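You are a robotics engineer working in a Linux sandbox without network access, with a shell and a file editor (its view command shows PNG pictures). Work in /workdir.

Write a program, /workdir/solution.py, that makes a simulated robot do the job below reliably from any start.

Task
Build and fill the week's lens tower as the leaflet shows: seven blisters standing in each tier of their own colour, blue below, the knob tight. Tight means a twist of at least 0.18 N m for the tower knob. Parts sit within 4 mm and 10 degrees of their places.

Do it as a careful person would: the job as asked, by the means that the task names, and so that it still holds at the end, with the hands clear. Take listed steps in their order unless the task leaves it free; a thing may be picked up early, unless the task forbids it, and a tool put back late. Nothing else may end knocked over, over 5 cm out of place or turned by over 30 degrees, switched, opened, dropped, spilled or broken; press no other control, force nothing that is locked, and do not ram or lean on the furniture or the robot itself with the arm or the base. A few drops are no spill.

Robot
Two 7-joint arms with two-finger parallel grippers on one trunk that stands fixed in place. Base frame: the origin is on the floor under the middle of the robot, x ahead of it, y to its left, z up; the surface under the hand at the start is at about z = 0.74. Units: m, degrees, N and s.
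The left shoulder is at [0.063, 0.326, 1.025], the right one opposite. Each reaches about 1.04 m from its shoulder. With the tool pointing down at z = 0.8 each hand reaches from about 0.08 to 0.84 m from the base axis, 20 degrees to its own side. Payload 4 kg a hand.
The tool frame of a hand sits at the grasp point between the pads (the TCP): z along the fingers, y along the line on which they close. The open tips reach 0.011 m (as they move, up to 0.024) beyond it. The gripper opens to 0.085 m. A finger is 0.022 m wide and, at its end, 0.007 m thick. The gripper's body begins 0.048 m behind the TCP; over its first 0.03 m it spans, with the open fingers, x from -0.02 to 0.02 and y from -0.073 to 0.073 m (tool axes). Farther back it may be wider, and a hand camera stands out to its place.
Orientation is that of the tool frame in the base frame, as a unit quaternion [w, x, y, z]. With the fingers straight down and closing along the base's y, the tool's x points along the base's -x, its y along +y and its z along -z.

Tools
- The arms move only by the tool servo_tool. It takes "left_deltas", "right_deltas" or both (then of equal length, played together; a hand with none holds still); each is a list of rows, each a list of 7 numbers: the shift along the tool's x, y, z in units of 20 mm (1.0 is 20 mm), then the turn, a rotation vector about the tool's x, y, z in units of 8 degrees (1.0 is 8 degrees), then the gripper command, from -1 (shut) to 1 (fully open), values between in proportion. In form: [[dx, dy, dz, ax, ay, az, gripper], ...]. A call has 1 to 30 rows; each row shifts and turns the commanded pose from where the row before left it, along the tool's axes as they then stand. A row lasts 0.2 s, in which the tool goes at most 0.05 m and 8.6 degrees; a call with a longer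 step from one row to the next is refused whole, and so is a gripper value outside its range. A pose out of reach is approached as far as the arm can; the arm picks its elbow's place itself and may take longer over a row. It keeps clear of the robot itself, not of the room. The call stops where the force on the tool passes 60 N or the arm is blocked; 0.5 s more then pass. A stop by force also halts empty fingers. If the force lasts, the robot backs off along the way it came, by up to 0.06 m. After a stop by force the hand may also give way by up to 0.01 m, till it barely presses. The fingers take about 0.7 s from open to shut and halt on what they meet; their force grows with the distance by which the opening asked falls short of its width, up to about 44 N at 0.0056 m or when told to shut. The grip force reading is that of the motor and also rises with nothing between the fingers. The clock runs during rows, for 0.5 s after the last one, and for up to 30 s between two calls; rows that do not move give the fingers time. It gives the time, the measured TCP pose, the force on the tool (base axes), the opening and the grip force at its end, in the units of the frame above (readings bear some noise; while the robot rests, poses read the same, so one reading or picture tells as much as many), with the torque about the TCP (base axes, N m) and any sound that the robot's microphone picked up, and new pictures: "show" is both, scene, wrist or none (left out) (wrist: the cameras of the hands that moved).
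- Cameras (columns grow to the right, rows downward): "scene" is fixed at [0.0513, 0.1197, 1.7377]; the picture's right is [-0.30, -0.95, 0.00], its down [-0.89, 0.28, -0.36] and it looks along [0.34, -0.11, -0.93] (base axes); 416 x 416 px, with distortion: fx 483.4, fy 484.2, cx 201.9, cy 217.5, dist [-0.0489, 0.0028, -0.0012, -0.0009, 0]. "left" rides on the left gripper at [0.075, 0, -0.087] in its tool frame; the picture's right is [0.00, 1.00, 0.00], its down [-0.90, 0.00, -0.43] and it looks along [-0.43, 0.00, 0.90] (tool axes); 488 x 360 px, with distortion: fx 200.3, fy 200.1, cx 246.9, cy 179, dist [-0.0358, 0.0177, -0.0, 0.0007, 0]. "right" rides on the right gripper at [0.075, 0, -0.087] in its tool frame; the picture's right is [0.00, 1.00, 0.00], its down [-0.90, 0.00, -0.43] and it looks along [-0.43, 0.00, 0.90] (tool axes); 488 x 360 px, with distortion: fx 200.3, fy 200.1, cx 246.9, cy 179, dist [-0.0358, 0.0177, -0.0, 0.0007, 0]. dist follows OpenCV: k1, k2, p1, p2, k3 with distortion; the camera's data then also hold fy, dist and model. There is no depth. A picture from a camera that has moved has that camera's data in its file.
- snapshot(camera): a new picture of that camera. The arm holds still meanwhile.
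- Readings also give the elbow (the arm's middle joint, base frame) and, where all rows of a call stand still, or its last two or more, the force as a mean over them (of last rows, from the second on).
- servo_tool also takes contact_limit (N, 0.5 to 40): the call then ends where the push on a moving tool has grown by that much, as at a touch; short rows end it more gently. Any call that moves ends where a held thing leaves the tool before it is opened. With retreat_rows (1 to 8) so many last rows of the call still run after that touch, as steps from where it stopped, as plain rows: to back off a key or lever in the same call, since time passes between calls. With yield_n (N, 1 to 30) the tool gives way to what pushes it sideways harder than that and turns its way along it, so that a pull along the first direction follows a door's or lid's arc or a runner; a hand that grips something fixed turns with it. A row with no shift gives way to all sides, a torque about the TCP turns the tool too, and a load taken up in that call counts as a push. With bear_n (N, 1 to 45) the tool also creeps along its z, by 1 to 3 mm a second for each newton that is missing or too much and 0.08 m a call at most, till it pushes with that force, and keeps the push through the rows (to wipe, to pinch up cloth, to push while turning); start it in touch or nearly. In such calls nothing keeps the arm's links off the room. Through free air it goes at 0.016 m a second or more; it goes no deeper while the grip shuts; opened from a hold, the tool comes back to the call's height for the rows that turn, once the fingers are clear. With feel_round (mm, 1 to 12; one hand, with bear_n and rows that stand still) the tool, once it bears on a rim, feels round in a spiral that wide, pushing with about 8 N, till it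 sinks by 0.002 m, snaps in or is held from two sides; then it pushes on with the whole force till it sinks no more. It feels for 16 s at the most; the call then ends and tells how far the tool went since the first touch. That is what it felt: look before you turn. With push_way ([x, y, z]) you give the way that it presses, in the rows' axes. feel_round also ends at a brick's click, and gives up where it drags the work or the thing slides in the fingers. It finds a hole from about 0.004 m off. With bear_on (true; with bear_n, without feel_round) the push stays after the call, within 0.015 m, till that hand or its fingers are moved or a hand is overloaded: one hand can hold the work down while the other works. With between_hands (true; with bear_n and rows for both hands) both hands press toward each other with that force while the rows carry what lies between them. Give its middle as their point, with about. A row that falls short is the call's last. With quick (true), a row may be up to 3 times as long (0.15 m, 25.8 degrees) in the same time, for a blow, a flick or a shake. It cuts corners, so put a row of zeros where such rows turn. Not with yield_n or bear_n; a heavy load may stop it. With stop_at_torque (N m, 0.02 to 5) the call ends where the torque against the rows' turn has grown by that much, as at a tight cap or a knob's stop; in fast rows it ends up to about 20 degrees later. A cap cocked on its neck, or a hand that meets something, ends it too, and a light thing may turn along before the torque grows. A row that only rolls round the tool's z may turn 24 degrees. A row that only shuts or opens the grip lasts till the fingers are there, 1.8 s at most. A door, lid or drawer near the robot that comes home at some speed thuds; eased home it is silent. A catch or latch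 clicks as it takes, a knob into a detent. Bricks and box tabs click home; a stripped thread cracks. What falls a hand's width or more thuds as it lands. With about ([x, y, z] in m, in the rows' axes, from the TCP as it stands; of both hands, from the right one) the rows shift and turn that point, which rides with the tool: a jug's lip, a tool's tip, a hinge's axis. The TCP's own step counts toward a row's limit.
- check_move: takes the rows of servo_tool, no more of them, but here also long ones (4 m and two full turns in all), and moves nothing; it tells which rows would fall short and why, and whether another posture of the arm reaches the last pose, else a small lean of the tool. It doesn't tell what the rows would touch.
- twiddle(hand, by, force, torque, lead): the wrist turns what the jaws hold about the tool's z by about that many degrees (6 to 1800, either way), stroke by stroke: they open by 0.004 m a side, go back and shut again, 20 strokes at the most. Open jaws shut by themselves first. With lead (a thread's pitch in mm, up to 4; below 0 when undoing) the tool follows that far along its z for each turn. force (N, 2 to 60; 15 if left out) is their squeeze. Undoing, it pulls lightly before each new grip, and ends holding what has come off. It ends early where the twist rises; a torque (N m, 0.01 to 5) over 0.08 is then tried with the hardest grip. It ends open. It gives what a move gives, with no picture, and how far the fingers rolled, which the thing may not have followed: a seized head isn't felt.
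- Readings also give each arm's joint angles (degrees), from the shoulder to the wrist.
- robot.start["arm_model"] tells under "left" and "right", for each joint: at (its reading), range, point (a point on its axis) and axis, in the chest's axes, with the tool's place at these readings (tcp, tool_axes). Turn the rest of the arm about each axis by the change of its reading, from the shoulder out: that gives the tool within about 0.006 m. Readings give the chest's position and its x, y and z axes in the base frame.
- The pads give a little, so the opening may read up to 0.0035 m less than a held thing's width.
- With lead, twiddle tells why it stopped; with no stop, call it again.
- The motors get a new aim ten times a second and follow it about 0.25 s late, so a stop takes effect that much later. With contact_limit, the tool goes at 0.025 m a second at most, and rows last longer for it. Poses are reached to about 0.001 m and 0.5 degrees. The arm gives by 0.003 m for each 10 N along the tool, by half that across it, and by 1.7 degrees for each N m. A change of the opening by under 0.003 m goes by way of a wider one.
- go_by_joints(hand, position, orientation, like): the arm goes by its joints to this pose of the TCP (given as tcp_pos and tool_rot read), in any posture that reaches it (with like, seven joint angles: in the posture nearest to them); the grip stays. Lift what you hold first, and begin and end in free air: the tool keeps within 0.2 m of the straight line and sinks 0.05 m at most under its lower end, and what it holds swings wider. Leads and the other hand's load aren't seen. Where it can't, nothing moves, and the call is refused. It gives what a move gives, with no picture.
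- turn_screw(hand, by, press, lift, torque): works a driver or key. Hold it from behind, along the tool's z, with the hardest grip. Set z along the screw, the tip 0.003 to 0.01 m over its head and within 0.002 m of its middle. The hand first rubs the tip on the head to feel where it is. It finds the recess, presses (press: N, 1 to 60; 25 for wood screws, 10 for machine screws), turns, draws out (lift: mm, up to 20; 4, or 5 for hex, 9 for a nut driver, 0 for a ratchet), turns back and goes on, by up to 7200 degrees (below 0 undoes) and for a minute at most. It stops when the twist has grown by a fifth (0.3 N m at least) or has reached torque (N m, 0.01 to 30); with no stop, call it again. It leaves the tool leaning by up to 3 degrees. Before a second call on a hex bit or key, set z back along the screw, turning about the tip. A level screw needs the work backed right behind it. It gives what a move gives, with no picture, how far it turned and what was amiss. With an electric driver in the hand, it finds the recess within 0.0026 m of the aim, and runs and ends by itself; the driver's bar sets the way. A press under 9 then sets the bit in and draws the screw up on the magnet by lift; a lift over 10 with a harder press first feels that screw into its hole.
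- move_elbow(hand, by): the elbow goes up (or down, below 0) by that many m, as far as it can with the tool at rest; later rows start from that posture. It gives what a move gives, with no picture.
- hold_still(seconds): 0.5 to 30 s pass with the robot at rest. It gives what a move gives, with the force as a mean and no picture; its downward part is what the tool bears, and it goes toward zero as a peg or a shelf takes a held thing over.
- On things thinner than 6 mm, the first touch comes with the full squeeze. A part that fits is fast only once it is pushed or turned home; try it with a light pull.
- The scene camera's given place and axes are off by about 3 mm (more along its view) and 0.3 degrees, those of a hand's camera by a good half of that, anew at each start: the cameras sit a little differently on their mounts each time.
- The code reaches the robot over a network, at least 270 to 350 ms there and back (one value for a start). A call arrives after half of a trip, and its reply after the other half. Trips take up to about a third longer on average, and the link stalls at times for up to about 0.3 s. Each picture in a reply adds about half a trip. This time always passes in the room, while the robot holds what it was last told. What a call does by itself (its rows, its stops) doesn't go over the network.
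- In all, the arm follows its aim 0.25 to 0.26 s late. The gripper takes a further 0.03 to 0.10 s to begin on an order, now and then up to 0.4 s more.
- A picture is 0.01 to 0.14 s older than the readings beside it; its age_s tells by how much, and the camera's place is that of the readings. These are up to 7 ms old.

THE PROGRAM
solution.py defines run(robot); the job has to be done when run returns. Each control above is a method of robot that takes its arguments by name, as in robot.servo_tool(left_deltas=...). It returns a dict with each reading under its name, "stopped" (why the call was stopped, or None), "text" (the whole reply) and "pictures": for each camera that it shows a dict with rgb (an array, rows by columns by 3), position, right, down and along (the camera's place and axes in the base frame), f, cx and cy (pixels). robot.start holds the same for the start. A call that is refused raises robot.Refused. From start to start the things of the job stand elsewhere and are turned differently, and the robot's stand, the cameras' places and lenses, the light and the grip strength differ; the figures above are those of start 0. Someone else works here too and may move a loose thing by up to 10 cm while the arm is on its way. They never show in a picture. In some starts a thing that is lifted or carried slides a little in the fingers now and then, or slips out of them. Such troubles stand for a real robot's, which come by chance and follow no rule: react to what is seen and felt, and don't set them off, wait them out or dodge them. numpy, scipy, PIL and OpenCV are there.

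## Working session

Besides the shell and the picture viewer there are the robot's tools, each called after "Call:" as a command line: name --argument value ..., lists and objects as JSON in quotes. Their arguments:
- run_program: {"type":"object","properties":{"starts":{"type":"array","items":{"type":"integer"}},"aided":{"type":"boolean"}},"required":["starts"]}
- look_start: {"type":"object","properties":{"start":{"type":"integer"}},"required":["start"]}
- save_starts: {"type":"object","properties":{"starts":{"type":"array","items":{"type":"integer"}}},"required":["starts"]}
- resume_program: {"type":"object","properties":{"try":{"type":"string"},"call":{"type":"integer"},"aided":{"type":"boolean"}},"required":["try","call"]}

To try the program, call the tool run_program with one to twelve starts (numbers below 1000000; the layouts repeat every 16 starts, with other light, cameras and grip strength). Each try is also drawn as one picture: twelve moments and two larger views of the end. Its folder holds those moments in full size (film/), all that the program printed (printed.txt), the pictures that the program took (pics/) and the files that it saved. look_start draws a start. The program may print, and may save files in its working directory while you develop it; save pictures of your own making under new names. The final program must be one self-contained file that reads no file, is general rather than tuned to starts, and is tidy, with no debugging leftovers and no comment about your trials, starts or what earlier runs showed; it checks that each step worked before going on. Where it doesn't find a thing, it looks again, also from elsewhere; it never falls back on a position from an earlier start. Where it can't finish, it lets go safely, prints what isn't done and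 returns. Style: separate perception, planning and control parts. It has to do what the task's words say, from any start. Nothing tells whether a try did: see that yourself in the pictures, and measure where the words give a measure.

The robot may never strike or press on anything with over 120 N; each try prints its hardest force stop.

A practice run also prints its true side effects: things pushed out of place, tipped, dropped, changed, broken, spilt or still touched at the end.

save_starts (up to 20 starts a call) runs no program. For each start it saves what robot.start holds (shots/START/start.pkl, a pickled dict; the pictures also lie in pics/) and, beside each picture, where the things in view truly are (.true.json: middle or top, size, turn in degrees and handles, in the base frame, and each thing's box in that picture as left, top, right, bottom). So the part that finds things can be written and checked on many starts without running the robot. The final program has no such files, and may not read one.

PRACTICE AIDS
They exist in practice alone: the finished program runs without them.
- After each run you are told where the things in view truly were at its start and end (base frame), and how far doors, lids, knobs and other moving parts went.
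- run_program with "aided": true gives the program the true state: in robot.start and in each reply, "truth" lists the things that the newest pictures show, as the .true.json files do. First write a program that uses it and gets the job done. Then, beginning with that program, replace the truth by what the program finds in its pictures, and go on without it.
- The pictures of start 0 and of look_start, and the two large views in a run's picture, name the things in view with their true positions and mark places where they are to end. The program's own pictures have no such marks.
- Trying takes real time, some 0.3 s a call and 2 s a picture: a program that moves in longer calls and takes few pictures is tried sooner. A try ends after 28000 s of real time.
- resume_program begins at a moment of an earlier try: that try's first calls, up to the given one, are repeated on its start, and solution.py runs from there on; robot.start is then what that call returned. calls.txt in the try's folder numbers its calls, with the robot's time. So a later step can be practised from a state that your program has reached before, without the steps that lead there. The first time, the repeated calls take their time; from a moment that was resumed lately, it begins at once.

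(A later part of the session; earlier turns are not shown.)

View /workdir/runs/002_start10/pics/000_scene.png

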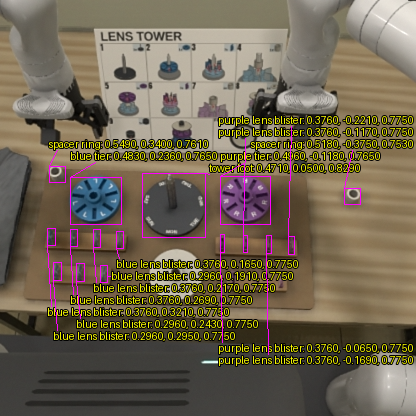

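```bash
cd /workdir; python3 -c "
import pickle
for s in range(16):
    d=pickle.load(open(f'shots/{s}/start.pkl','rb'))
    print(s,d['left_joint angles'],d['right_joint angles'],d['left_tool_rot'],d['right_tool_rot'])
    for c in ('left','right'):
        p=d['pictures'][c]; print('    ',c,p['rgb'].shape,p['f'],p['fy'],p['cx'],p['cy'],p['dist'],p['model'],p['position']-d[c+'_tcp_pos'],p['along'])
"
```

```text
0 [140.1, -46.8, 85.2, 91.2, 46.7, 92.6, 125.6] [-24.6, 32.9, -61.6, 87.6, 29.4, 77.1, 140.1] [0.001, -0.001, 1.0, 0.0] [0.001, 0.0, 1.0, 0.0]
     left (360, 488, 3) 200.3 200.1 246.9 179.0 [-0.0358  0.0177 -0.      0.0007  0.    ] radial [-0.0758 -0.0011  0.0876] [ 4.305e-01 -5.000e-04 -9.026e-01]
     right (360, 488, 3) 200.3 200.1 246.9 179.0 [-0.0358  0.0177 -0.      0.0007  0.    ] radial [-0.0754 -0.0003  0.0861] [ 4.306e-01 -8.000e-04 -9.025e-01]
1 [-9.5, 12.2, -37.2, 87.5, 7.4, 82.8, 152.0] [7.5, 19.4, -30.2, 78.0, 9.6, 85.1, 143.0] [0.0, 0.0, 1.0, 0.0] [0.0, 0.0, 1.0, 0.0]
     left (360, 488, 3) 200.3 200.1 246.9 179.0 [-0.0358  0.0177 -0.      0.0007  0.    ] radial [-0.0766  0.0003  0.0879] [ 0.4294 -0.0017 -0.9031]
     right (360, 488, 3) 200.3 200.1 246.9 179.0 [-0.0358  0.0177 -0.      0.0007  0.    ] radial [-0.0751  0.0001  0.0863] [ 0.4292 -0.0015 -0.9032]
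2 [-8.6, 26.4, -36.1, 85.6, 15.9, 73.1, 150.7] [-39.2, 35.2, -80.9, 87.0, 34.8, 87.2, 138.4] [0.0, -0.001, 1.0, 0.0] [0.001, 0.0, 1.0, 0.0]
     left (360, 488, 3) 200.3 200.1 246.9 179.0 [-0.0358  0.0177 -0.      0.0007  0.    ] radial [-0.0741 -0.0007  0.0876] [ 4.309e-01  2.000e-04 -9.024e-01]
     right (360, 488, 3) 200.3 200.1 246.9 179.0 [-0.0358  0.0177 -0.      0.0007  0.    ] radial [-0.0753 -0.0003  0.0863] [ 4.312e-01  5.000e-04 -9.022e-01]
3 [-4.1, 11.6, -31.2, 84.5, 6.0, 85.6, 152.9] [-19.7, 31.2, -55.3, 85.5, 26.0, 76.8, 142.4] [0.0, 0.0, 1.0, 0.0] [0.0, -0.001, 1.0, 0.0]
     left (360, 488, 3) 200.3 200.1 246.9 179.0 [-0.0358  0.0177 -0.      0.0007  0.    ] radial [-0.0752  0.001   0.0876] [ 4.307e-01  6.000e-04 -9.025e-01]
     right (360, 488, 3) 200.3 200.1 246.9 179.0 [-0.0358  0.0177 -0.      0.0007  0.    ] radial [-7.49e-02 -1.00e-04  8.64e-02] [ 4.308e-01  5.000e-04 -9.025e-01]
4 [-34.4, 29.9, -61.1, 80.9, 26.0, 84.1, 154.1] [21.7, 22.7, -17.3, 72.7, 6.6, 85.5, 141.7] [0.001, -0.001, 1.0, 0.0] [0.0, 0.0, 1.0, 0.0]
     left (360, 488, 3) 200.3 200.1 246.9 179.0 [-0.0358  0.0177 -0.      0.0007  0.    ] radial [-0.0764 -0.0002  0.0875] [ 4.305e-01  4.000e-04 -9.027e-01]
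     right (360, 488, 3) 200.3 200.1 246.9 179.0 [-0.0358  0.0177 -0.      0.0007  0.    ] radial [-7.53e-02  1.00e-04  8.59e-02] [ 0.4296  0.0011 -0.903 ]
5 [13.2, 21.1, -23.5, 83.7, 8.5, 77.0, 142.7] [-29.1, 33.5, -67.3, 87.7, 31.2, 79.6, 139.5] [0.0, 0.0, 1.0, 0.0] [0.0, 0.0, 1.0, 0.0]
     left (360, 488, 3) 200.3 200.1 246.9 179.0 [-0.0358  0.0177 -0.      0.0007  0.    ] radial [-0.0738 -0.0009  0.0879] [ 0.4302  0.0014 -0.9027]
     right (360, 488, 3) 200.3 200.1 246.9 179.0 [-0.0358  0.0177 -0.      0.0007  0.    ] radial [-0.0753 -0.0003  0.0856] [ 0.4308  0.0012 -0.9025]
6 [-2.9, 19.9, -21.7, 83.3, 7.4, 78.2, 160.9] [-9.6, 17.6, -44.5, 88.2, 12.5, 79.2, 144.1] [0.0, 0.0, 1.0, 0.0] [0.0, 0.0, 1.0, 0.0]
     left (360, 488, 3) 200.3 200.1 246.9 179.0 [-0.0358  0.0177 -0.      0.0007  0.    ] radial [-0.0761  0.0007  0.0877] [ 4.305e-01 -5.000e-04 -9.026e-01]
     right (360, 488, 3) 200.3 200.1 246.9 179.0 [-0.0358  0.0177 -0.      0.0007  0.    ] radial [-0.0753 -0.0002  0.0865] [ 4.305e-01 -4.000e-04 -9.026e-01]
7 [-39.2, 29.1, -70.0, 91.5, 27.7, 79.0, 146.1] [5.0, 18.1, -31.5, 78.0, 9.5, 86.4, 144.1] [0.0, 0.0, 1.0, 0.0] [0.001, 0.001, 1.0, 0.0]
     left (360, 488, 3) 200.3 200.1 246.9 179.0 [-0.0358  0.0177 -0.      0.0007  0.    ] radial [-0.0765  0.0007  0.0876] [ 4.303e-01  3.000e-04 -9.027e-01]
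     right (360, 488, 3) 200.3 200.1 246.9 179.0 [-0.0358  0.0177 -0.      0.0007  0.    ] radial [-0.0753  0.0003  0.0856] [ 4.323e-01 -1.000e-04 -9.018e-01]
8 [-1.5, 14.9, -32.2, 87.1, 8.0, 80.3, 148.8] [-12.8, 16.8, -46.7, 89.0, 12.4, 79.4, 145.1] [0.0, 0.0, 1.0, 0.0] [0.001, 0.0, 1.0, 0.001]
     left (360, 488, 3) 200.3 200.1 246.9 179.0 [-0.0358  0.0177 -0.      0.0007  0.    ] radial [-0.0747  0.0004  0.0876] [ 0.4304  0.001  -0.9026]
     right (360, 488, 3) 200.3 200.1 246.9 179.0 [-0.0358  0.0177 -0.      0.0007  0.    ] radial [-0.0749 -0.0003  0.0865] [ 0.4313  0.0017 -0.9022]
9 [5.5, 31.6, -30.0, 74.1, 15.5, 78.2, 145.1] [-31.5, 21.5, -72.2, 88.7, 20.5, 84.8, 138.5] [0.0, 0.0, 1.0, 0.0] [0.0, 0.0, 1.0, 0.0]
     left (360, 488, 3) 200.3 200.1 246.9 179.0 [-0.0358  0.0177 -0.      0.0007  0.    ] radial [-0.076   0.0005  0.0876] [ 0.4307  0.001  -0.9026]
     right (360, 488, 3) 200.3 200.1 246.9 179.0 [-0.0358  0.0177 -0.      0.0007  0.    ] radial [-0.0751 -0.0001  0.086 ] [ 4.309e-01  8.000e-04 -9.023e-01]
10 [-18.6, 28.1, -50.3, 84.9, 21.8, 77.2, 146.7] [-8.6, 30.6, -45.5, 78.0, 21.6, 80.2, 143.6] [0.0, 0.0, 1.0, 0.0] [0.0, 0.0, 1.0, 0.0]
     left (360, 488, 3) 200.3 200.1 246.9 179.0 [-0.0358  0.0177 -0.      0.0007  0.    ] radial [-0.0761 -0.0008  0.0878] [ 4.321e-01  2.000e-04 -9.018e-01]
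     right (360, 488, 3) 200.3 200.1 246.9 179.0 [-0.0358  0.0177 -0.      0.0007  0.    ] radial [-7.52e-02  1.00e-04  8.59e-02] [ 4.313e-01  3.000e-04 -9.022e-01]
11 [20.7, 23.0, -19.4, 71.4, 7.5, 86.7, 140.9] [38.6, 28.5, 69.9, 87.9, -26.9, 82.3, -147.3] [0.0, 0.0, 1.0, 0.0] [0.001, -0.001, 1.0, 0.0]
     left (360, 488, 3) 200.3 200.1 246.9 179.0 [-0.0358  0.0177 -0.      0.0007  0.    ] radial [-0.0749 -0.0013  0.0877] [ 0.4314 -0.0014 -0.9022]
     right (360, 488, 3) 200.3 200.1 246.9 179.0 [-0.0358  0.0177 -0.      0.0007  0.    ] radial [-0.0753 -0.0004  0.086 ] [ 0.4326 -0.0012 -0.9016]
12 [-12.6, 22.4, -33.2, 90.9, 12.8, 70.4, 157.1] [-13.1, 16.8, -46.9, 88.9, 12.4, 79.6, 145.1] [0.0, 0.0, 1.0, 0.0] [0.001, 0.0, 1.0, 0.001]
     left (360, 488, 3) 200.3 200.1 246.9 179.0 [-0.0358  0.0177 -0.      0.0007  0.    ] radial [-0.0757 -0.0008  0.0877] [ 0.4298  0.0012 -0.9029]
     right (360, 488, 3) 200.3 200.1 246.9 179.0 [-0.0358  0.0177 -0.      0.0007  0.    ] radial [-0.0755  0.      0.0863] [ 0.4304  0.0018 -0.9026]
13 [-7.7, 22.8, -30.3, 85.7, 11.7, 74.7, 156.2] [-16.5, 16.1, -50.0, 87.9, 12.4, 81.6, 145.8] [0.0, -0.001, 1.0, 0.0] [0.001, 0.0, 1.0, 0.001]
     left (360, 488, 3) 200.3 200.1 246.9 179.0 [-0.0358  0.0177 -0.      0.0007  0.    ] radial [-0.0748  0.001   0.088 ] [ 0.4294 -0.     -0.9032]
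     right (360, 488, 3) 200.3 200.1 246.9 179.0 [-0.0358  0.0177 -0.      0.0007  0.    ] radial [-0.0748 -0.0002  0.0863] [ 4.303e-01  9.000e-04 -9.026e-01]
14 [-12.0, 25.8, -39.9, 84.7, 16.8, 75.5, 150.7] [0.1, 16.7, -34.9, 79.3, 9.5, 86.9, 145.7] [0.0, -0.001, 1.0, 0.0] [0.0, 0.0, 1.0, 0.0]
     left (360, 488, 3) 200.3 200.1 246.9 179.0 [-0.0358  0.0177 -0.      0.0007  0.    ] radial [-0.0761  0.0003  0.0877] [ 4.316e-01 -5.000e-04 -9.021e-01]
     right (360, 488, 3) 200.3 200.1 246.9 179.0 [-0.0358  0.0177 -0.      0.0007  0.    ] radial [-0.0751  0.0003  0.0863] [ 4.315e-01 -3.000e-04 -9.021e-01]
15 [-42.3, 41.8, -83.1, 87.7, 41.5, 87.1, 138.9] [17.6, 22.6, -22.7, 73.6, 8.6, 85.4, 140.6] [0.0, 0.0, 1.0, 0.0] [0.0, 0.0, 1.0, 0.0]
     left (360, 488, 3) 200.3 200.1 246.9 179.0 [-0.0358  0.0177 -0.      0.0007  0.    ] radial [-0.0741 -0.0007  0.088 ] [ 4.292e-01 -7.000e-04 -9.032e-01]
     right (360, 488, 3) 200.3 200.1 246.9 179.0 [-0.0358  0.0177 -0.      0.0007  0.    ] radial [-0.0746  0.0001  0.0862] [ 4.292e-01 -6.000e-04 -9.032e-01]
```

```bash
cd /workdir; mkdir -p dev; cat > dev/lib0.py <<'E'
import numpy as np, cv2, pickle
from scipy.spatial.transform import Rotation as Rot
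DOWN=np.array([[-1.,0,0],[0,1,0],[0,0,-1]])
def Rz(a): return Rot.from_euler('z',a,degrees=True).as_matrix()
def Ry(a): return Rot.from_euler('y',a,degrees=True).as_matrix()
def Rx(a): return Rot.from_euler('x',a,degrees=True).as_matrix()
def q2R(q): return Rot.from_quat([q[1],q[2],q[3],q[0]]).as_matrix()
class B:
    def __init__(s,robot):
        s.r=robot; s.last=robot.start; s.g={'left':1.,'right':1.}; s.n=0
    def pose(s,h): return np.array(s.last[h+'_tcp_pos']),q2R(s.last[h+'_tool_rot'])
    def rows(s,h,p,R,step=0.04,ang=8.0,g=None):
        p0,R0=s.pose(h); p=np.array(p,float)
        rv=Rot.from_matrix(R0.T@R).as_rotvec(degrees=True)
        n=max(1,int(np.ceil(max(np.linalg.norm(p-p0)/step,np.linalg.norm(rv)/ang))))
        if g is not None: s.g[h]=g
        out=[];Rc=R0
        for i in range(n):
            d=Rc.T@(p-p0)/n
            out.append([*(d/0.02),*(rv/n/8),s.g[h]]); Rc=Rc@Rot.from_rotvec(rv/n,degrees=True).as_matrix()
        return [[float(x) for x in r] for r in out]
    def go(s,h,p,R,step=0.04,g=None,still=0,**k):
        rows=s.rows(h,p,R,step,g=g)+[[0,0,0,0,0,0,s.g[h]]]*still
        for i in range(0,len(rows),30):
            s.last=s.r.servo_tool(**{h+'_deltas':rows[i:i+30]},**k)
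            if s.last['stopped']: print('stopped',s.last['stopped']); break
        pp,RR=s.pose(h)
        print(h,'t',s.last['time'],'want',np.round(p,4),'err mm',np.round((pp-p)*1000,1),'deg',np.round(Rot.from_matrix(RR@R.T).as_rotvec(degrees=True),2),'F',s.last[h+'_ft_force'],'T',s.last[h+'_wrist_torque'],'op',s.last[h+'_opening'],s.last[h+'_grasp_force'],'J',s.last[h+'_joint angles'])
        return s.last
    def grip(s,h,g,**k):
        s.g[h]=g
        s.last=s.r.servo_tool(**{h+'_deltas':[[0,0,0,0,0,0,g]]},**k)
        print(h,'grip',g,'op',s.last[h+'_opening'],s.last[h+'_grasp_force'],'F',s.last[h+'_ft_force'])
        return s.last
    def snap(s,h,name=None):
        r=s.r.snapshot(camera=h)
        pic=r['pictures'][h]; s.n+=1
        nm=name or f'v{s.n:02d}'
        pickle.dump({'pic':pic,'tcp':s.last.get(h+'_tcp_pos'),'rot':s.last.get(h+'_tool_rot'),'truth':r.get('truth'),'op':s.last.get(h+'_opening')},open(nm+'.pkl','wb'))
        return r
    def cam_at(s,h,cam,R,**k):
        return s.go(h,np.array(cam)-R@np.array([0.075,0,-0.087]),R,**k)
E
cat > tmp/lf.py <<'E'
import pickle,numpy as np
d=pickle.load(open('shots/0/start.pkl','rb'));p=d['pictures']['scene']
def ray(u,v): return p['along']+p['right']*(u-p['cx'])/p['f']+p['down']*(v-p['cy'])/p['fy']
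for u,v in [(72,163),(242,116)]:
    r=ray(u,v);print(p['position']+r*(0.742-p['position'][2])/r[2])
r=ray(21,34)
for z in (0.85,0.9,0.95,1.0): print(p['position']+r*(z-p['position'][2])/r[2])
for u,v in [(200,269),(295,130),(29,201),(349,253),(300,127)]:
    r=ray(u,v);print(p['position']+r*(0.752-p['position'][2])/r[2])
E
python3 tmp/lf.py
```

```text
[0.6332821  0.25197247 0.742     ]
[ 0.63586228 -0.163292    0.742     ]
[0.93132355 0.28144539 0.85      ]
[0.88175593 0.27233503 0.9       ]
[0.83218831 0.26322466 0.95      ]
[0.78262068 0.2541143  1.        ]
[0.30311044 0.04535097 0.752     ]
[ 0.55685881 -0.26673401  0.752     ]
[0.56333732 0.36081103 0.752     ]
[ 0.24230262 -0.26715173  0.752     ]
[ 0.56093472 -0.28091092  0.752     ]
```

```bash
cd /workdir; cat > dev/e1.py <<'E'
def run(robot):
    b=B(robot)
    print([m for m in dir(robot) if not m.startswith('_')])
    print(b.go('right',[0.40,-0.35,1.05],DOWN)['text'])
    R=Ry(-40)@DOWN
    up=np.array([0.53,0,0.85]); nrm=np.array([-0.85,0,0.53])
    b.go('left',[0.5,0.2,1.1],R)
    for s in (0.24,0.15,0.07):
        for y in ((0.15,-0.05) if s!=0.15 else (-0.05,0.15)):
            c=np.array([0.635,y,0.742])+up*s+nrm*0.16
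            if s<0.1: R=Ry(-25)@DOWN; c=c+up*0.06
            b.cam_at('left',c,R)
            b.snap('left')
    b.go('left',[0.5,0.15,1.05],DOWN)
    for xy,z in [((0.471,0.05),1.05),((0.40,0.05),1.02),((0.494,0.257),0.92),((0.44,0.257),0.92),((0.376,0.24),0.93),((0.34,0.19),0.93),((0.247,0.346),0.90),((0.30,0.05),0.92)]:
        b.cam_at('left',[*xy,z],DOWN); b.snap('left')
    b.go('left',[0.4,0.3,1.05],DOWN)
    for xy,z in [((0.557,-0.267),0.90),((0.50,-0.267),0.88),((0.496,-0.118),0.93),((0.376,-0.14),0.93)]:
        b.cam_at('right',[*xy,z],DOWN); b.snap('right')
E
cat dev/lib0.py dev/e1.py > solution.py
```

```text
(no output)
```

Call:
run_program --starts '[0]' --aided true

```text
start 0: the program ran to its end; ended at 56 s after 40 calls; force stops 0; side effects: none; picture: runs/003_start0/film.png
truly, at the start (base frame, m): tower foot middle [0.471, 0.05, 0.829], turned -90.0 degrees; blue tier middle [0.494, 0.257, 0.765], turned -38.0 degrees; spacer ring middle [0.247, 0.346, 0.761], turned 165.0 degrees; blue lens blister middle [0.376, 0.165, 0.775], turned 0.0 degrees; blue lens blister middle [0.376, 0.217, 0.775], turned 0.0 degrees; blue lens blister middle [0.376, 0.269, 0.775], turned 0.0 degrees; blue lens blister middle [0.376, 0.321, 0.775], turned 0.0 degrees; blue lens blister middle [0.296, 0.191, 0.775], turned 0.0 degrees; blue lens blister middle [0.296, 0.243, 0.775], turned 0.0 degrees; blue lens blister middle [0.296, 0.295, 0.775], turned 0.0 degrees; purple tier middle [0.496, -0.118, 0.765], turned -90.0 degrees; spacer ring middle [0.314, -0.308, 0.753], turned -132.0 degrees; purple lens blister middle [0.376, -0.065, 0.775], turned -180.0 degrees; purple lens blister middle [0.376, -0.117, 0.775], turned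 -180.0 degrees; purple lens blister middle [0.376, -0.169, 0.775], turned -180.0 degrees; purple lens blister middle [0.376, -0.221, 0.775], turned -180.0 degrees
truly, at the end (base frame, m): tower foot middle [0.471, 0.05, 0.829], turned -90.0 degrees; blue tier middle [0.494, 0.257, 0.765], turned -38.0 degrees; spacer ring middle [0.247, 0.346, 0.761], turned 165.0 degrees; blue lens blister middle [0.376, 0.165, 0.775], turned 0.0 degrees; blue lens blister middle [0.376, 0.217, 0.775], turned 0.0 degrees; blue lens blister middle [0.376, 0.269, 0.775], turned 0.0 degrees; blue lens blister middle [0.376, 0.321, 0.775], turned 0.0 degrees; blue lens blister middle [0.296, 0.191, 0.775], turned 0.0 degrees; blue lens blister middle [0.296, 0.243, 0.775], turned 0.0 degrees; blue lens blister middle [0.296, 0.295, 0.775], turned 0.0 degrees; purple tier middle [0.496, -0.118, 0.765], turned -90.0 degrees; spacer ring middle [0.314, -0.308, 0.753], turned -132.0 degrees; purple lens blister middle [0.376, -0.065, 0.775], turned -180.0 degrees; purple lens blister middle [0.376, -0.117, 0.775], turned -180.0 degrees; purple lens blister middle [0.376, -0.169, 0.775], turned -180.0 degrees; purple lens blister middle [0.376, -0.221, 0.775], turned -180.0 degrees
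0.0851 0.0 J [160.5, -52.4, 82.7, 78.7, 53.9, 102.5, 114.5]
left t 23.4 want [0.546 0.05  0.963] err mm [-1.1 10.4  8.8] deg [-0.23  0.11  0.69] F [1.2, -0.5, 0.1] T [0.02, 0.01, 0.0] op 0.0851 0.1 J [175.3, -62.2, 90.3, 69.9, 63.4, 98.8, 112.0]
left t 25.5 want [0.475 0.05  0.933] err mm [ 1.  -1.2 -1.1] deg [ 0.   -0.46 -0.11] F [1.2, -1.0, 0.9] T [0.01, 0.0, 0.0] op 0.0851 0.0 J [173.6, -62.2, 89.7, 87.0, 62.7, 91.6, 99.1]
left t 29.1 want [0.569 0.257 0.833] err mm [-0.2  2.2  2.4] deg [0.11 0.23 0.11] F [-0.1, -0.2, -0.6] T [-0.01, 0.01, 0.0] op 0.0851 0.0 J [148.7, -72.9, 92.8, 90.8, 72.8, 87.4, 121.3]
left t 31.1 want [0.515 0.257 0.833] err mm [-0.4  0.  -1.3] deg [0.11 0.23 0.11] F [-0.5, -0.3, 0.0] T [0.01, 0.02, 0.0] op 0.0851 0.1 J [145.5, -71.4, 91.7, 102.3, 72.0, 84.7, 113.2]
left t 33.0 want [0.451 0.24  0.843] err mm [1.8 2.1 2.1] deg [ 0.   -0.34 -0.34] F [-0.6, 0.5, -0.7] T [-0.04, 0.01, 0.0] op 0.0851 0.1 J [144.3, -68.3, 88.1, 113.5, 69.7, 83.1, 103.3]
left t 35.7 want [0.415 0.19  0.843] err mm [-0.7 -0.5 -1.3] deg [-0.11  0.    0.23] F [0.0, 0.2, -1.1] T [0.0, 0.04, 0.01] op 0.0851 0.1 J [151.8, -66.5, 89.0, 117.4, 68.5, 80.2, 92.3]
left t 38.1 want [0.322 0.346 0.813] err mm [-0.1  2.5 -2.8] deg [-0.34  0.11  0.11] F [0.0, -0.4, 0.1] T [0.03, -0.01, 0.01] op 0.0851 0.2 J [122.3, -70.0, 83.6, 139.8, 72.0, 78.6, 98.4]
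left t 41.9 want [0.375 0.05  0.833] err mm [ 0.3 -2.8  2.2] deg [ 0.23  0.23 -0.23] F [-0.5, 0.1, 0.8] T [-0.01, -0.05, 0.01] op 0.0851 0.1 J [175.4, -66.0, 94.3, 109.3, 68.1, 78.7, 78.6]
left t 46.0 want [0.4  0.3  1.05] err mm [-2.  -0.4 -1.1] deg [-0.11 -0.11  0.11] F [-0.3, -0.7, 0.5] T [-0.02, -0.02, 0.0] op 0.0851 0.0 J [129.4, -52.9, 63.0, 102.2, 46.9, 102.9, 113.8]
right t 48.8 want [ 0.632 -0.267  0.813] err mm [-2.3 -2.9 -4.4] deg [0. 0. 0.] F [-0.7, -0.3, -0.4] T [0.01, -0.02, -0.01] op 0.0852 0.1 J [-16.6, 58.4, -47.2, 75.5, 43.8, 64.6, 144.7]
right t 50.7 want [ 0.575 -0.267  0.793] err mm [ 0.3 -1.1  0.7] deg [-0.11 -0.11  0.  ] F [0.0, 0.6, 0.3] T [0.04, 0.0, -0.01] op 0.0852 0.1 J [-18.8, 54.6, -46.5, 89.0, 45.3, 56.6, 138.3]
right t 53.0 want [ 0.571 -0.118  0.843] err mm [ 0.   0.2 -2.1] deg [-0.34  0.11  0.  ] F [0.4, -0.8, -0.1] T [0.07, 0.03, -0.04] op 0.0852 0.0 J [-1.1, 53.6, -47.2, 78.6, 40.7, 65.5, 128.6]
right t 55.3 want [ 0.451 -0.14   0.843] err mm [ 0.1 -0.8  4.8] deg [ 0.57 -0.11  0.11] F [-0.1, -1.1, -0.2] T [0.01, 0.01, -0.01] op 0.0852 0.1 J [-7.4, 42.4, -51.6, 104.3, 40.6, 53.5, 117.8]
```

```bash
cd /workdir; ls runs/003_start0 runs/003_start0/pics; cat runs/003_start0/printed.txt | cut -c1-260| head -50; cat > tmp/sheet.py <<'E'
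import sys,pickle,cv2,numpy as np
out=sys.argv[1]; sc=float(sys.argv[2]); nc=int(sys.argv[3]); rot=int(sys.argv[4])
ims=[]
for f in sys.argv[5:]:
    im=pickle.load(open(f,'rb'))['pic']['rgb'][:,:,::-1] if f.endswith('pkl') else cv2.imread(f)
    if rot: im=im[::-1,::-1]
    im=cv2.resize(im,(int(488*sc),int(360*sc)),interpolation=cv2.INTER_CUBIC)
    cv2.putText(im,f.split('/')[-1][:-4],(5,20),0,0.6,(0,255,255),2)
    ims.append(im)
while len(ims)%nc: ims.append(ims[0]*0)
cv2.imwrite(out,np.vstack([np.hstack(ims[i:i+nc]) for i in range(0,len(ims),nc)]))
E
python3 tmp/sheet.py tmp/a.png 1.8 2 1 runs/003_start0/v0[1-6].pkl
```

```text
runs/003_start0:
calls.txt
film
film.png
pics
printed.txt
solution.py
v01.pkl
v02.pkl
v03.pkl
v04.pkl
v05.pkl
v06.pkl
v07.pkl
v08.pkl
v09.pkl
v10.pkl
v11.pkl
v12.pkl
v13.pkl
v14.pkl
v15.pkl
v16.pkl
v17.pkl
v18.pkl

runs/003_start0/pics:
000_left.json
000_left.png
000_right.json
000_right.png
000_scene.json
000_scene.png
005_left.json
005_left.png
007_left.json
007_left.png
009_left.json
009_left.png
012_left.json
012_left.png
014_left.json
014_left.png
016_left.json
016_left.png
020_left.json
020_left.png
022_left.json
022_left.png
025_left.json
025_left.png
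027_left.json
027_left.png
029_left.json
029_left.png
032_left.json
032_left.png
034_left.json
034_left.png
037_left.json
037_left.png
041_right.json
041_right.png
043_right.json
043_right.png
045_right.json
045_right.png
048_right.json
048_right.png
['Refused', 'start']
right t 1.5 want [ 0.4  -0.35  1.05] err mm [1.6 2.4 3.2] deg [ 0.11 -0.34  0.  ] F [0.2, 0.5, 0.2] T [0.03, -0.04, 0.0] op 0.0852 0.1 J [-62.5, 17.6, -76.0, 98.5, 17.5, 77.4, 163.3]
time: 1.5
left_tcp_pos: [0.4789, 0.2579, 1.0273]
left_tool_rot: [0.0, -0.001, 1.0, -0.001]
left_ft_force: [0.7, 0.2, -0.4]
left_wrist_torque: [0.02, 0.0, 0.0]
left_opening: 0.0851
left_grasp_force: 0.0
left_joint angles: [140.1, -46.8, 85.2, 91.2, 46.7, 92.6, 125.6]
left_elbow: [0.298, 0.5151, 1.3169]
right_tcp_pos: [0.4016, -0.3476, 1.0532]
right_tool_rot: [0.003, 0.0, 1.0, 0.001]
right_ft_force: [0.2, 0.5, 0.2]
right_wrist_torque: [0.03, -0.04, 0.0]
right_opening: 0.0852
right_grasp_force: 0.1
right_joint angles: [-62.5, 17.6, -76.0, 98.5, 17.5, 77.4, 163.3]
right_elbow: [0.1067, -0.4443, 1.4272]
right joints allow a turn about the tool's z of: [350.0, -60.0]
chest position: [-0.0001, -0.0001, 1.0248]
chest axes: [[1.0, 0.0, -0.0001], [0.0, 1.0, 0.0], [0.0001, 0.0, 1.0]]
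left t 3.6 want [0.5 0.2 1.1] err mm [-0.8 -0.1 -1.2] deg [-0.04 -0.24  0.11] F [-0.2, 0.5, 0.9] T [0.01, 0.02, -0.03] op 0.0851 0.0 J [125.3, -28.6, 67.7, 115.0, 67.4, 65.8, 100.3]
left t 6.0 want [0.7396 0.15   1.0124] err mm [-0.1 -3.6 -1.4] deg [-0.04  0.01  0.11] F [-0.7, 0.6, -0.7] T [0.03, -0.02, 0.0] op 0.0851 0.0 J [163.4, -51.3, 107.3, 83.2, 86.6, 62.3, 110.4]
left t 8.7 want [ 0.7396 -0.05    1.0124] err mm [ -0.7 104.5   0.6] deg [ 0.19 -0.13 -0.18] F [-0.1, -0.9, -0.8] T [0.0, 0.0, 0.06] op 0.0851 0.1 J [175.3, -62.5, 94.4, 73.8, 100.1, 79.5, 108.9]
left t 10.4 want [ 0.6919 -0.05    0.9359] err mm [ 46.9 104.5  77.1] deg [ 0.19 -0.13 -0.18] F [0.8, 0.1, -0.2] T [-0.03, 0.01, -0.02] op 0.0851 0.1 J [175.3, -62.5, 94.4, 73.9, 100.1, 79.5, 108.9]
left t 13.5 want [0.6919 0.15   0.9359] err mm [-1.4 -2.5 -1.3] deg [-0.25  0.01  0.03] F [-1.2, 0.6, 0.8] T [-0.03, 0.04, 0.03] op 0.0851 0.1 J [159.3, -65.3, 93.8, 99.2, 106.1, 75.3, 95.8]
left t 15.6 want [0.6726 0.15   0.8901] err mm [-0.8 -1.   0.6] deg [-0.14  0.29  0.09] F [0.0, -0.5, -0.4] T [-0.02, 0.0, 0.0] op 0.0851 0.1 J [161.2, -68.7, 93.7, 89.3, 92.1, 78.4, 107.7]
left t 17.9 want [ 0.6726 -0.05    0.8901] err mm [-0.7 97.3 -2.6] deg [-0.14  0.29  0.09] F [-0.3, 0.2, 0.5] T [-0.01, 0.01, 0.0] op 0.0851 0.1 J [175.3, -73.1, 91.4, 79.1, 97.0, 85.2, 104.8]
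left t 21.6 want [0.5  0.15 1.05] err mm [-2.7 -0.2  0.5] deg [ 0.11 -0.34 -0.34] F [-0.1, -0.1, -0.1] T [-0.01, -0.01, 0.0] op 0.0851 0.0 J [160.5, -52.4, 82.7, 78.7, 53.9, 102.5, 114.5]
left t 23.4 want [0.546 0.05  0.963] err mm [-1.1 10.4  8.8] deg [-0.23  0.11  0.69] F [1.2, -0.5, 0.1] T [0.02, 0.01, 0.0] op 0.0851 0.1 J [175.3, -62.2, 90.3, 69.9, 63.4, 98.8, 112.0]
left t 25.5 want [0.475 0.05  0.933] err mm [ 1.  -1.2 -1.1] deg [ 0.   -0.46 -0.11] F [1.2, -1.0, 0.9] T [0.01, 0.0, 0.0] op 0.0851 0.0 J [173.6, -62.2, 89.7, 87.0, 62.7, 91.6, 99.1]
left t 29.1 want [0.569 0.257 0.833] err mm [-0.2  2.2  2.4] deg [0.11 0.23 0.11] F [-0.1, -0.2, -0.6] T [-0.01, 0.01, 0.0] op 0.0851 0.0 J [148.7, -72.9, 92.8, 90.8, 72.8, 87.4, 121.3]
left t 31.1 want [0.515 0.257 0.833] err mm [-0.4  0.  -1.3] deg [0.11 0.23 0.11] F [-0.5, -0.3, 0.0] T [0.01, 0.02, 0.0] op 0.0851 0.1 J [145.5, -71.4, 91.7, 102.3, 72.0, 84.7, 113.2]
left t 33.0 want [0.451 0.24  0.843] err mm [1.8 2.1 2.1] deg [ 0.   -0.34 -0.34] F [-0.6, 0.5, -0.7] T [-0.04, 0.01, 0.0] op 0.0851 0.1 J [144.3, -68.3, 88.1, 113.5, 69.7, 83.1, 103.3]
left t 35.7 want [0.415 0.19  0.843] err mm [-0.7 -0.5 -1.3] deg [-0.11  0.    0.23] F [0.0, 0.2, -1.1] T [0.0, 0.04, 0.01] op 0.0851 0.1 J [151.8, -66.5, 89.0, 117.4, 68.5, 80.2, 92.3]
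left t 38.1 want [0.322 0.346 0.813] err mm [-0.1  2.5 -2.8] deg [-0.34  0.11  0.11] F [0.0, -0.4, 0.1] T [0.03, -0.01, 0.01] op 0.0851 0.2 J [122.3, -70.0, 83.6, 139.8, 72.0, 78.6, 98.4]
left t 41.9 want [0.375 0.05  0.833] err mm [ 0.3 -2.8  2.2] deg [ 0.23  0.23 -0.23] F [-0.5, 0.1, 0.8] T [-0.01, -0.05, 0.01] op 0.0851 0.1 J [175.4, -66.0, 94.3, 109.3, 68.1, 78.7, 78.6]
left t 46.0 want [0.4  0.3  1.05] err mm [-2.  -0.4 -1.1] deg [-0.11 -0.11  0.11] F [-0.3, -0.7, 0.5] T [-0.02, -0.02, 0.0] op 0.0851 0.0 J [129.4, -52.9, 63.0, 102.2, 46.9, 102.9, 113.8]
right t 48.8 want [ 0.632 -0.267  0.813] err mm [-2.3 -2.9 -4.4] deg [0. 0. 0.] F [-0.7, -0.3, -0.4] T [0.01, -0.02, -0.01] op 0.0852 0.1 J [-16.6, 58.4, -47.2, 75.5, 43.8, 64.6, 144.7]
right t 50.7 want [ 0.575 -0.267  0.793] err mm [ 0.3 -1.1  0.7] deg [-0.11 -0.11  0.  ] F [0.0, 0.6, 0.3] T [0.04, 0.0, -0.01] op 0.0852 0.1 J [-18.8, 54.6, -46.5, 89.0, 45.3, 56.6, 138.3]
right t 53.0 want [ 0.571 -0.118  0.843] err mm [ 0.   0.2 -2.1] deg [-0.34  0.11  0.  ] F [0.4, -0.8, -0.1] T [0.07, 0.03, -0.04] op 0.0852 0.0 J [-1.1, 53.6, -47.2, 78.6, 40.7, 65.5, 128.6]
right t 55.3 want [ 0.451 -0.14   0.843] err mm [ 0.1 -0.8  4.8] deg [ 0.57 -0.11  0.11] F [-0.1, -1.1, -0.2] T [0.01, 0.01, -0.01] op 0.0852 0.1 J [-7.4, 42.4, -51.6, 104.3, 40.6, 53.5, 117.8]
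```

View /workdir/tmp/a.png

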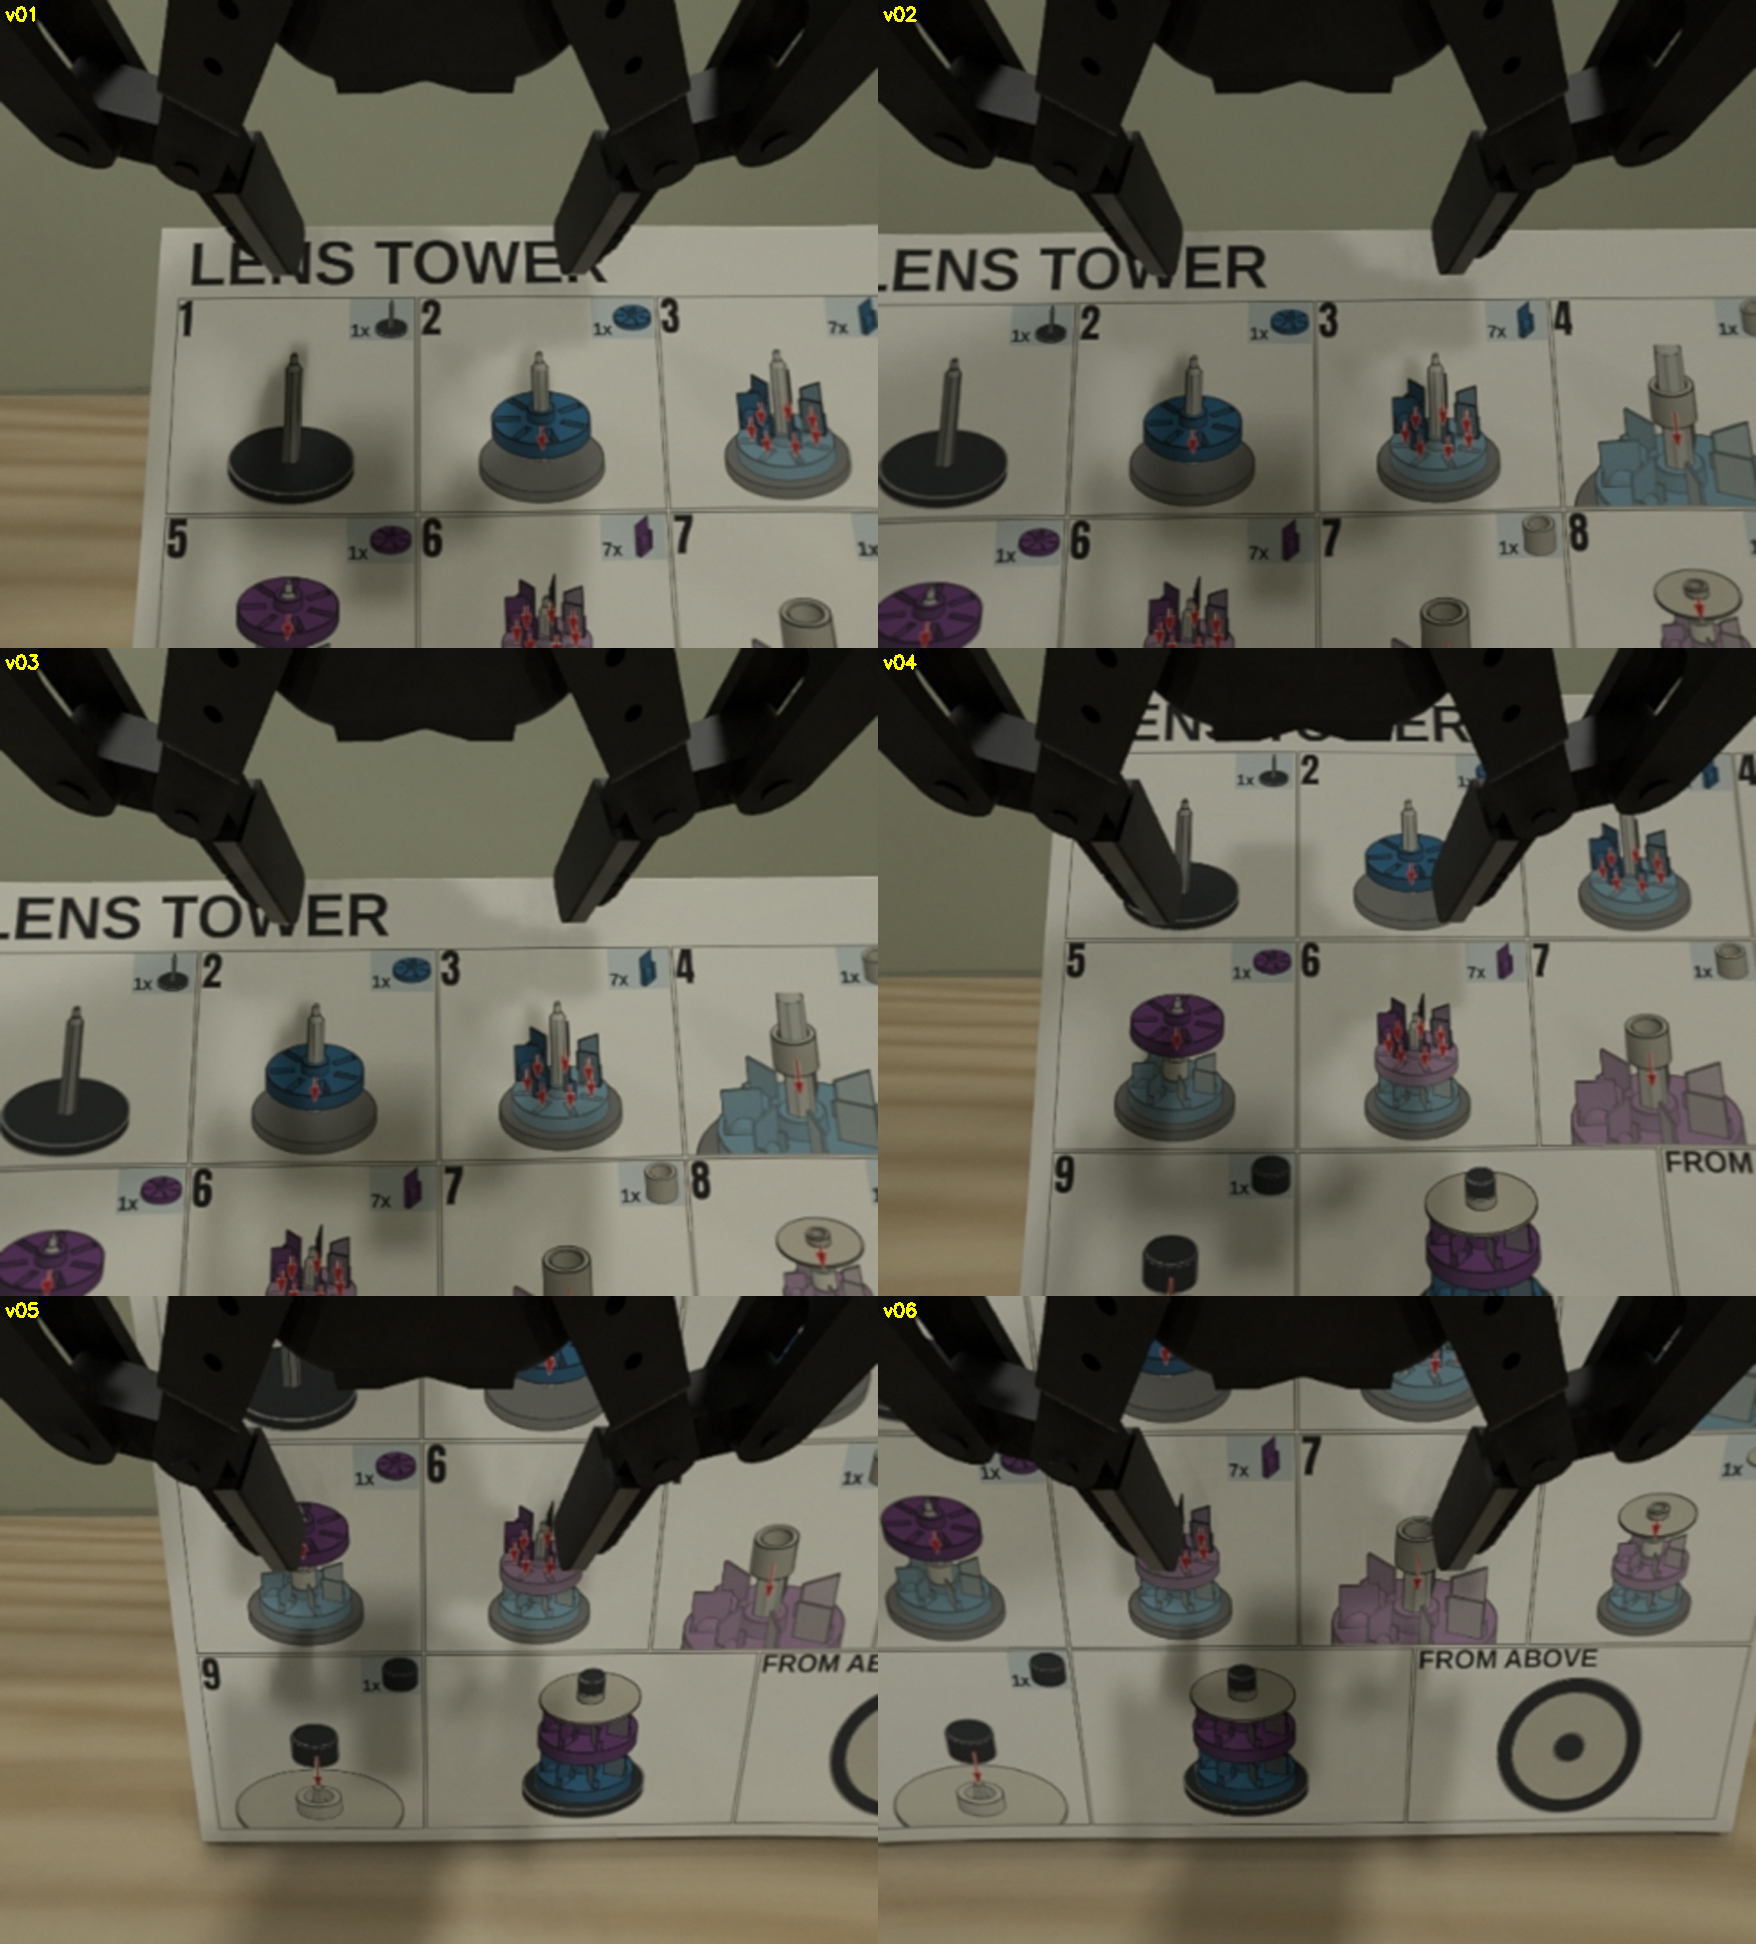

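```bash
cd /workdir; python3 tmp/sheet.py tmp/a.png 1.8 2 0 runs/003_start0/v0[7-9].pkl runs/003_start0/v1[0-2].pkl; python3 tmp/sheet.py tmp/b.png 1.8 2 0 runs/003_start0/v1[3-8].pkl
```

```text
(no output)
```

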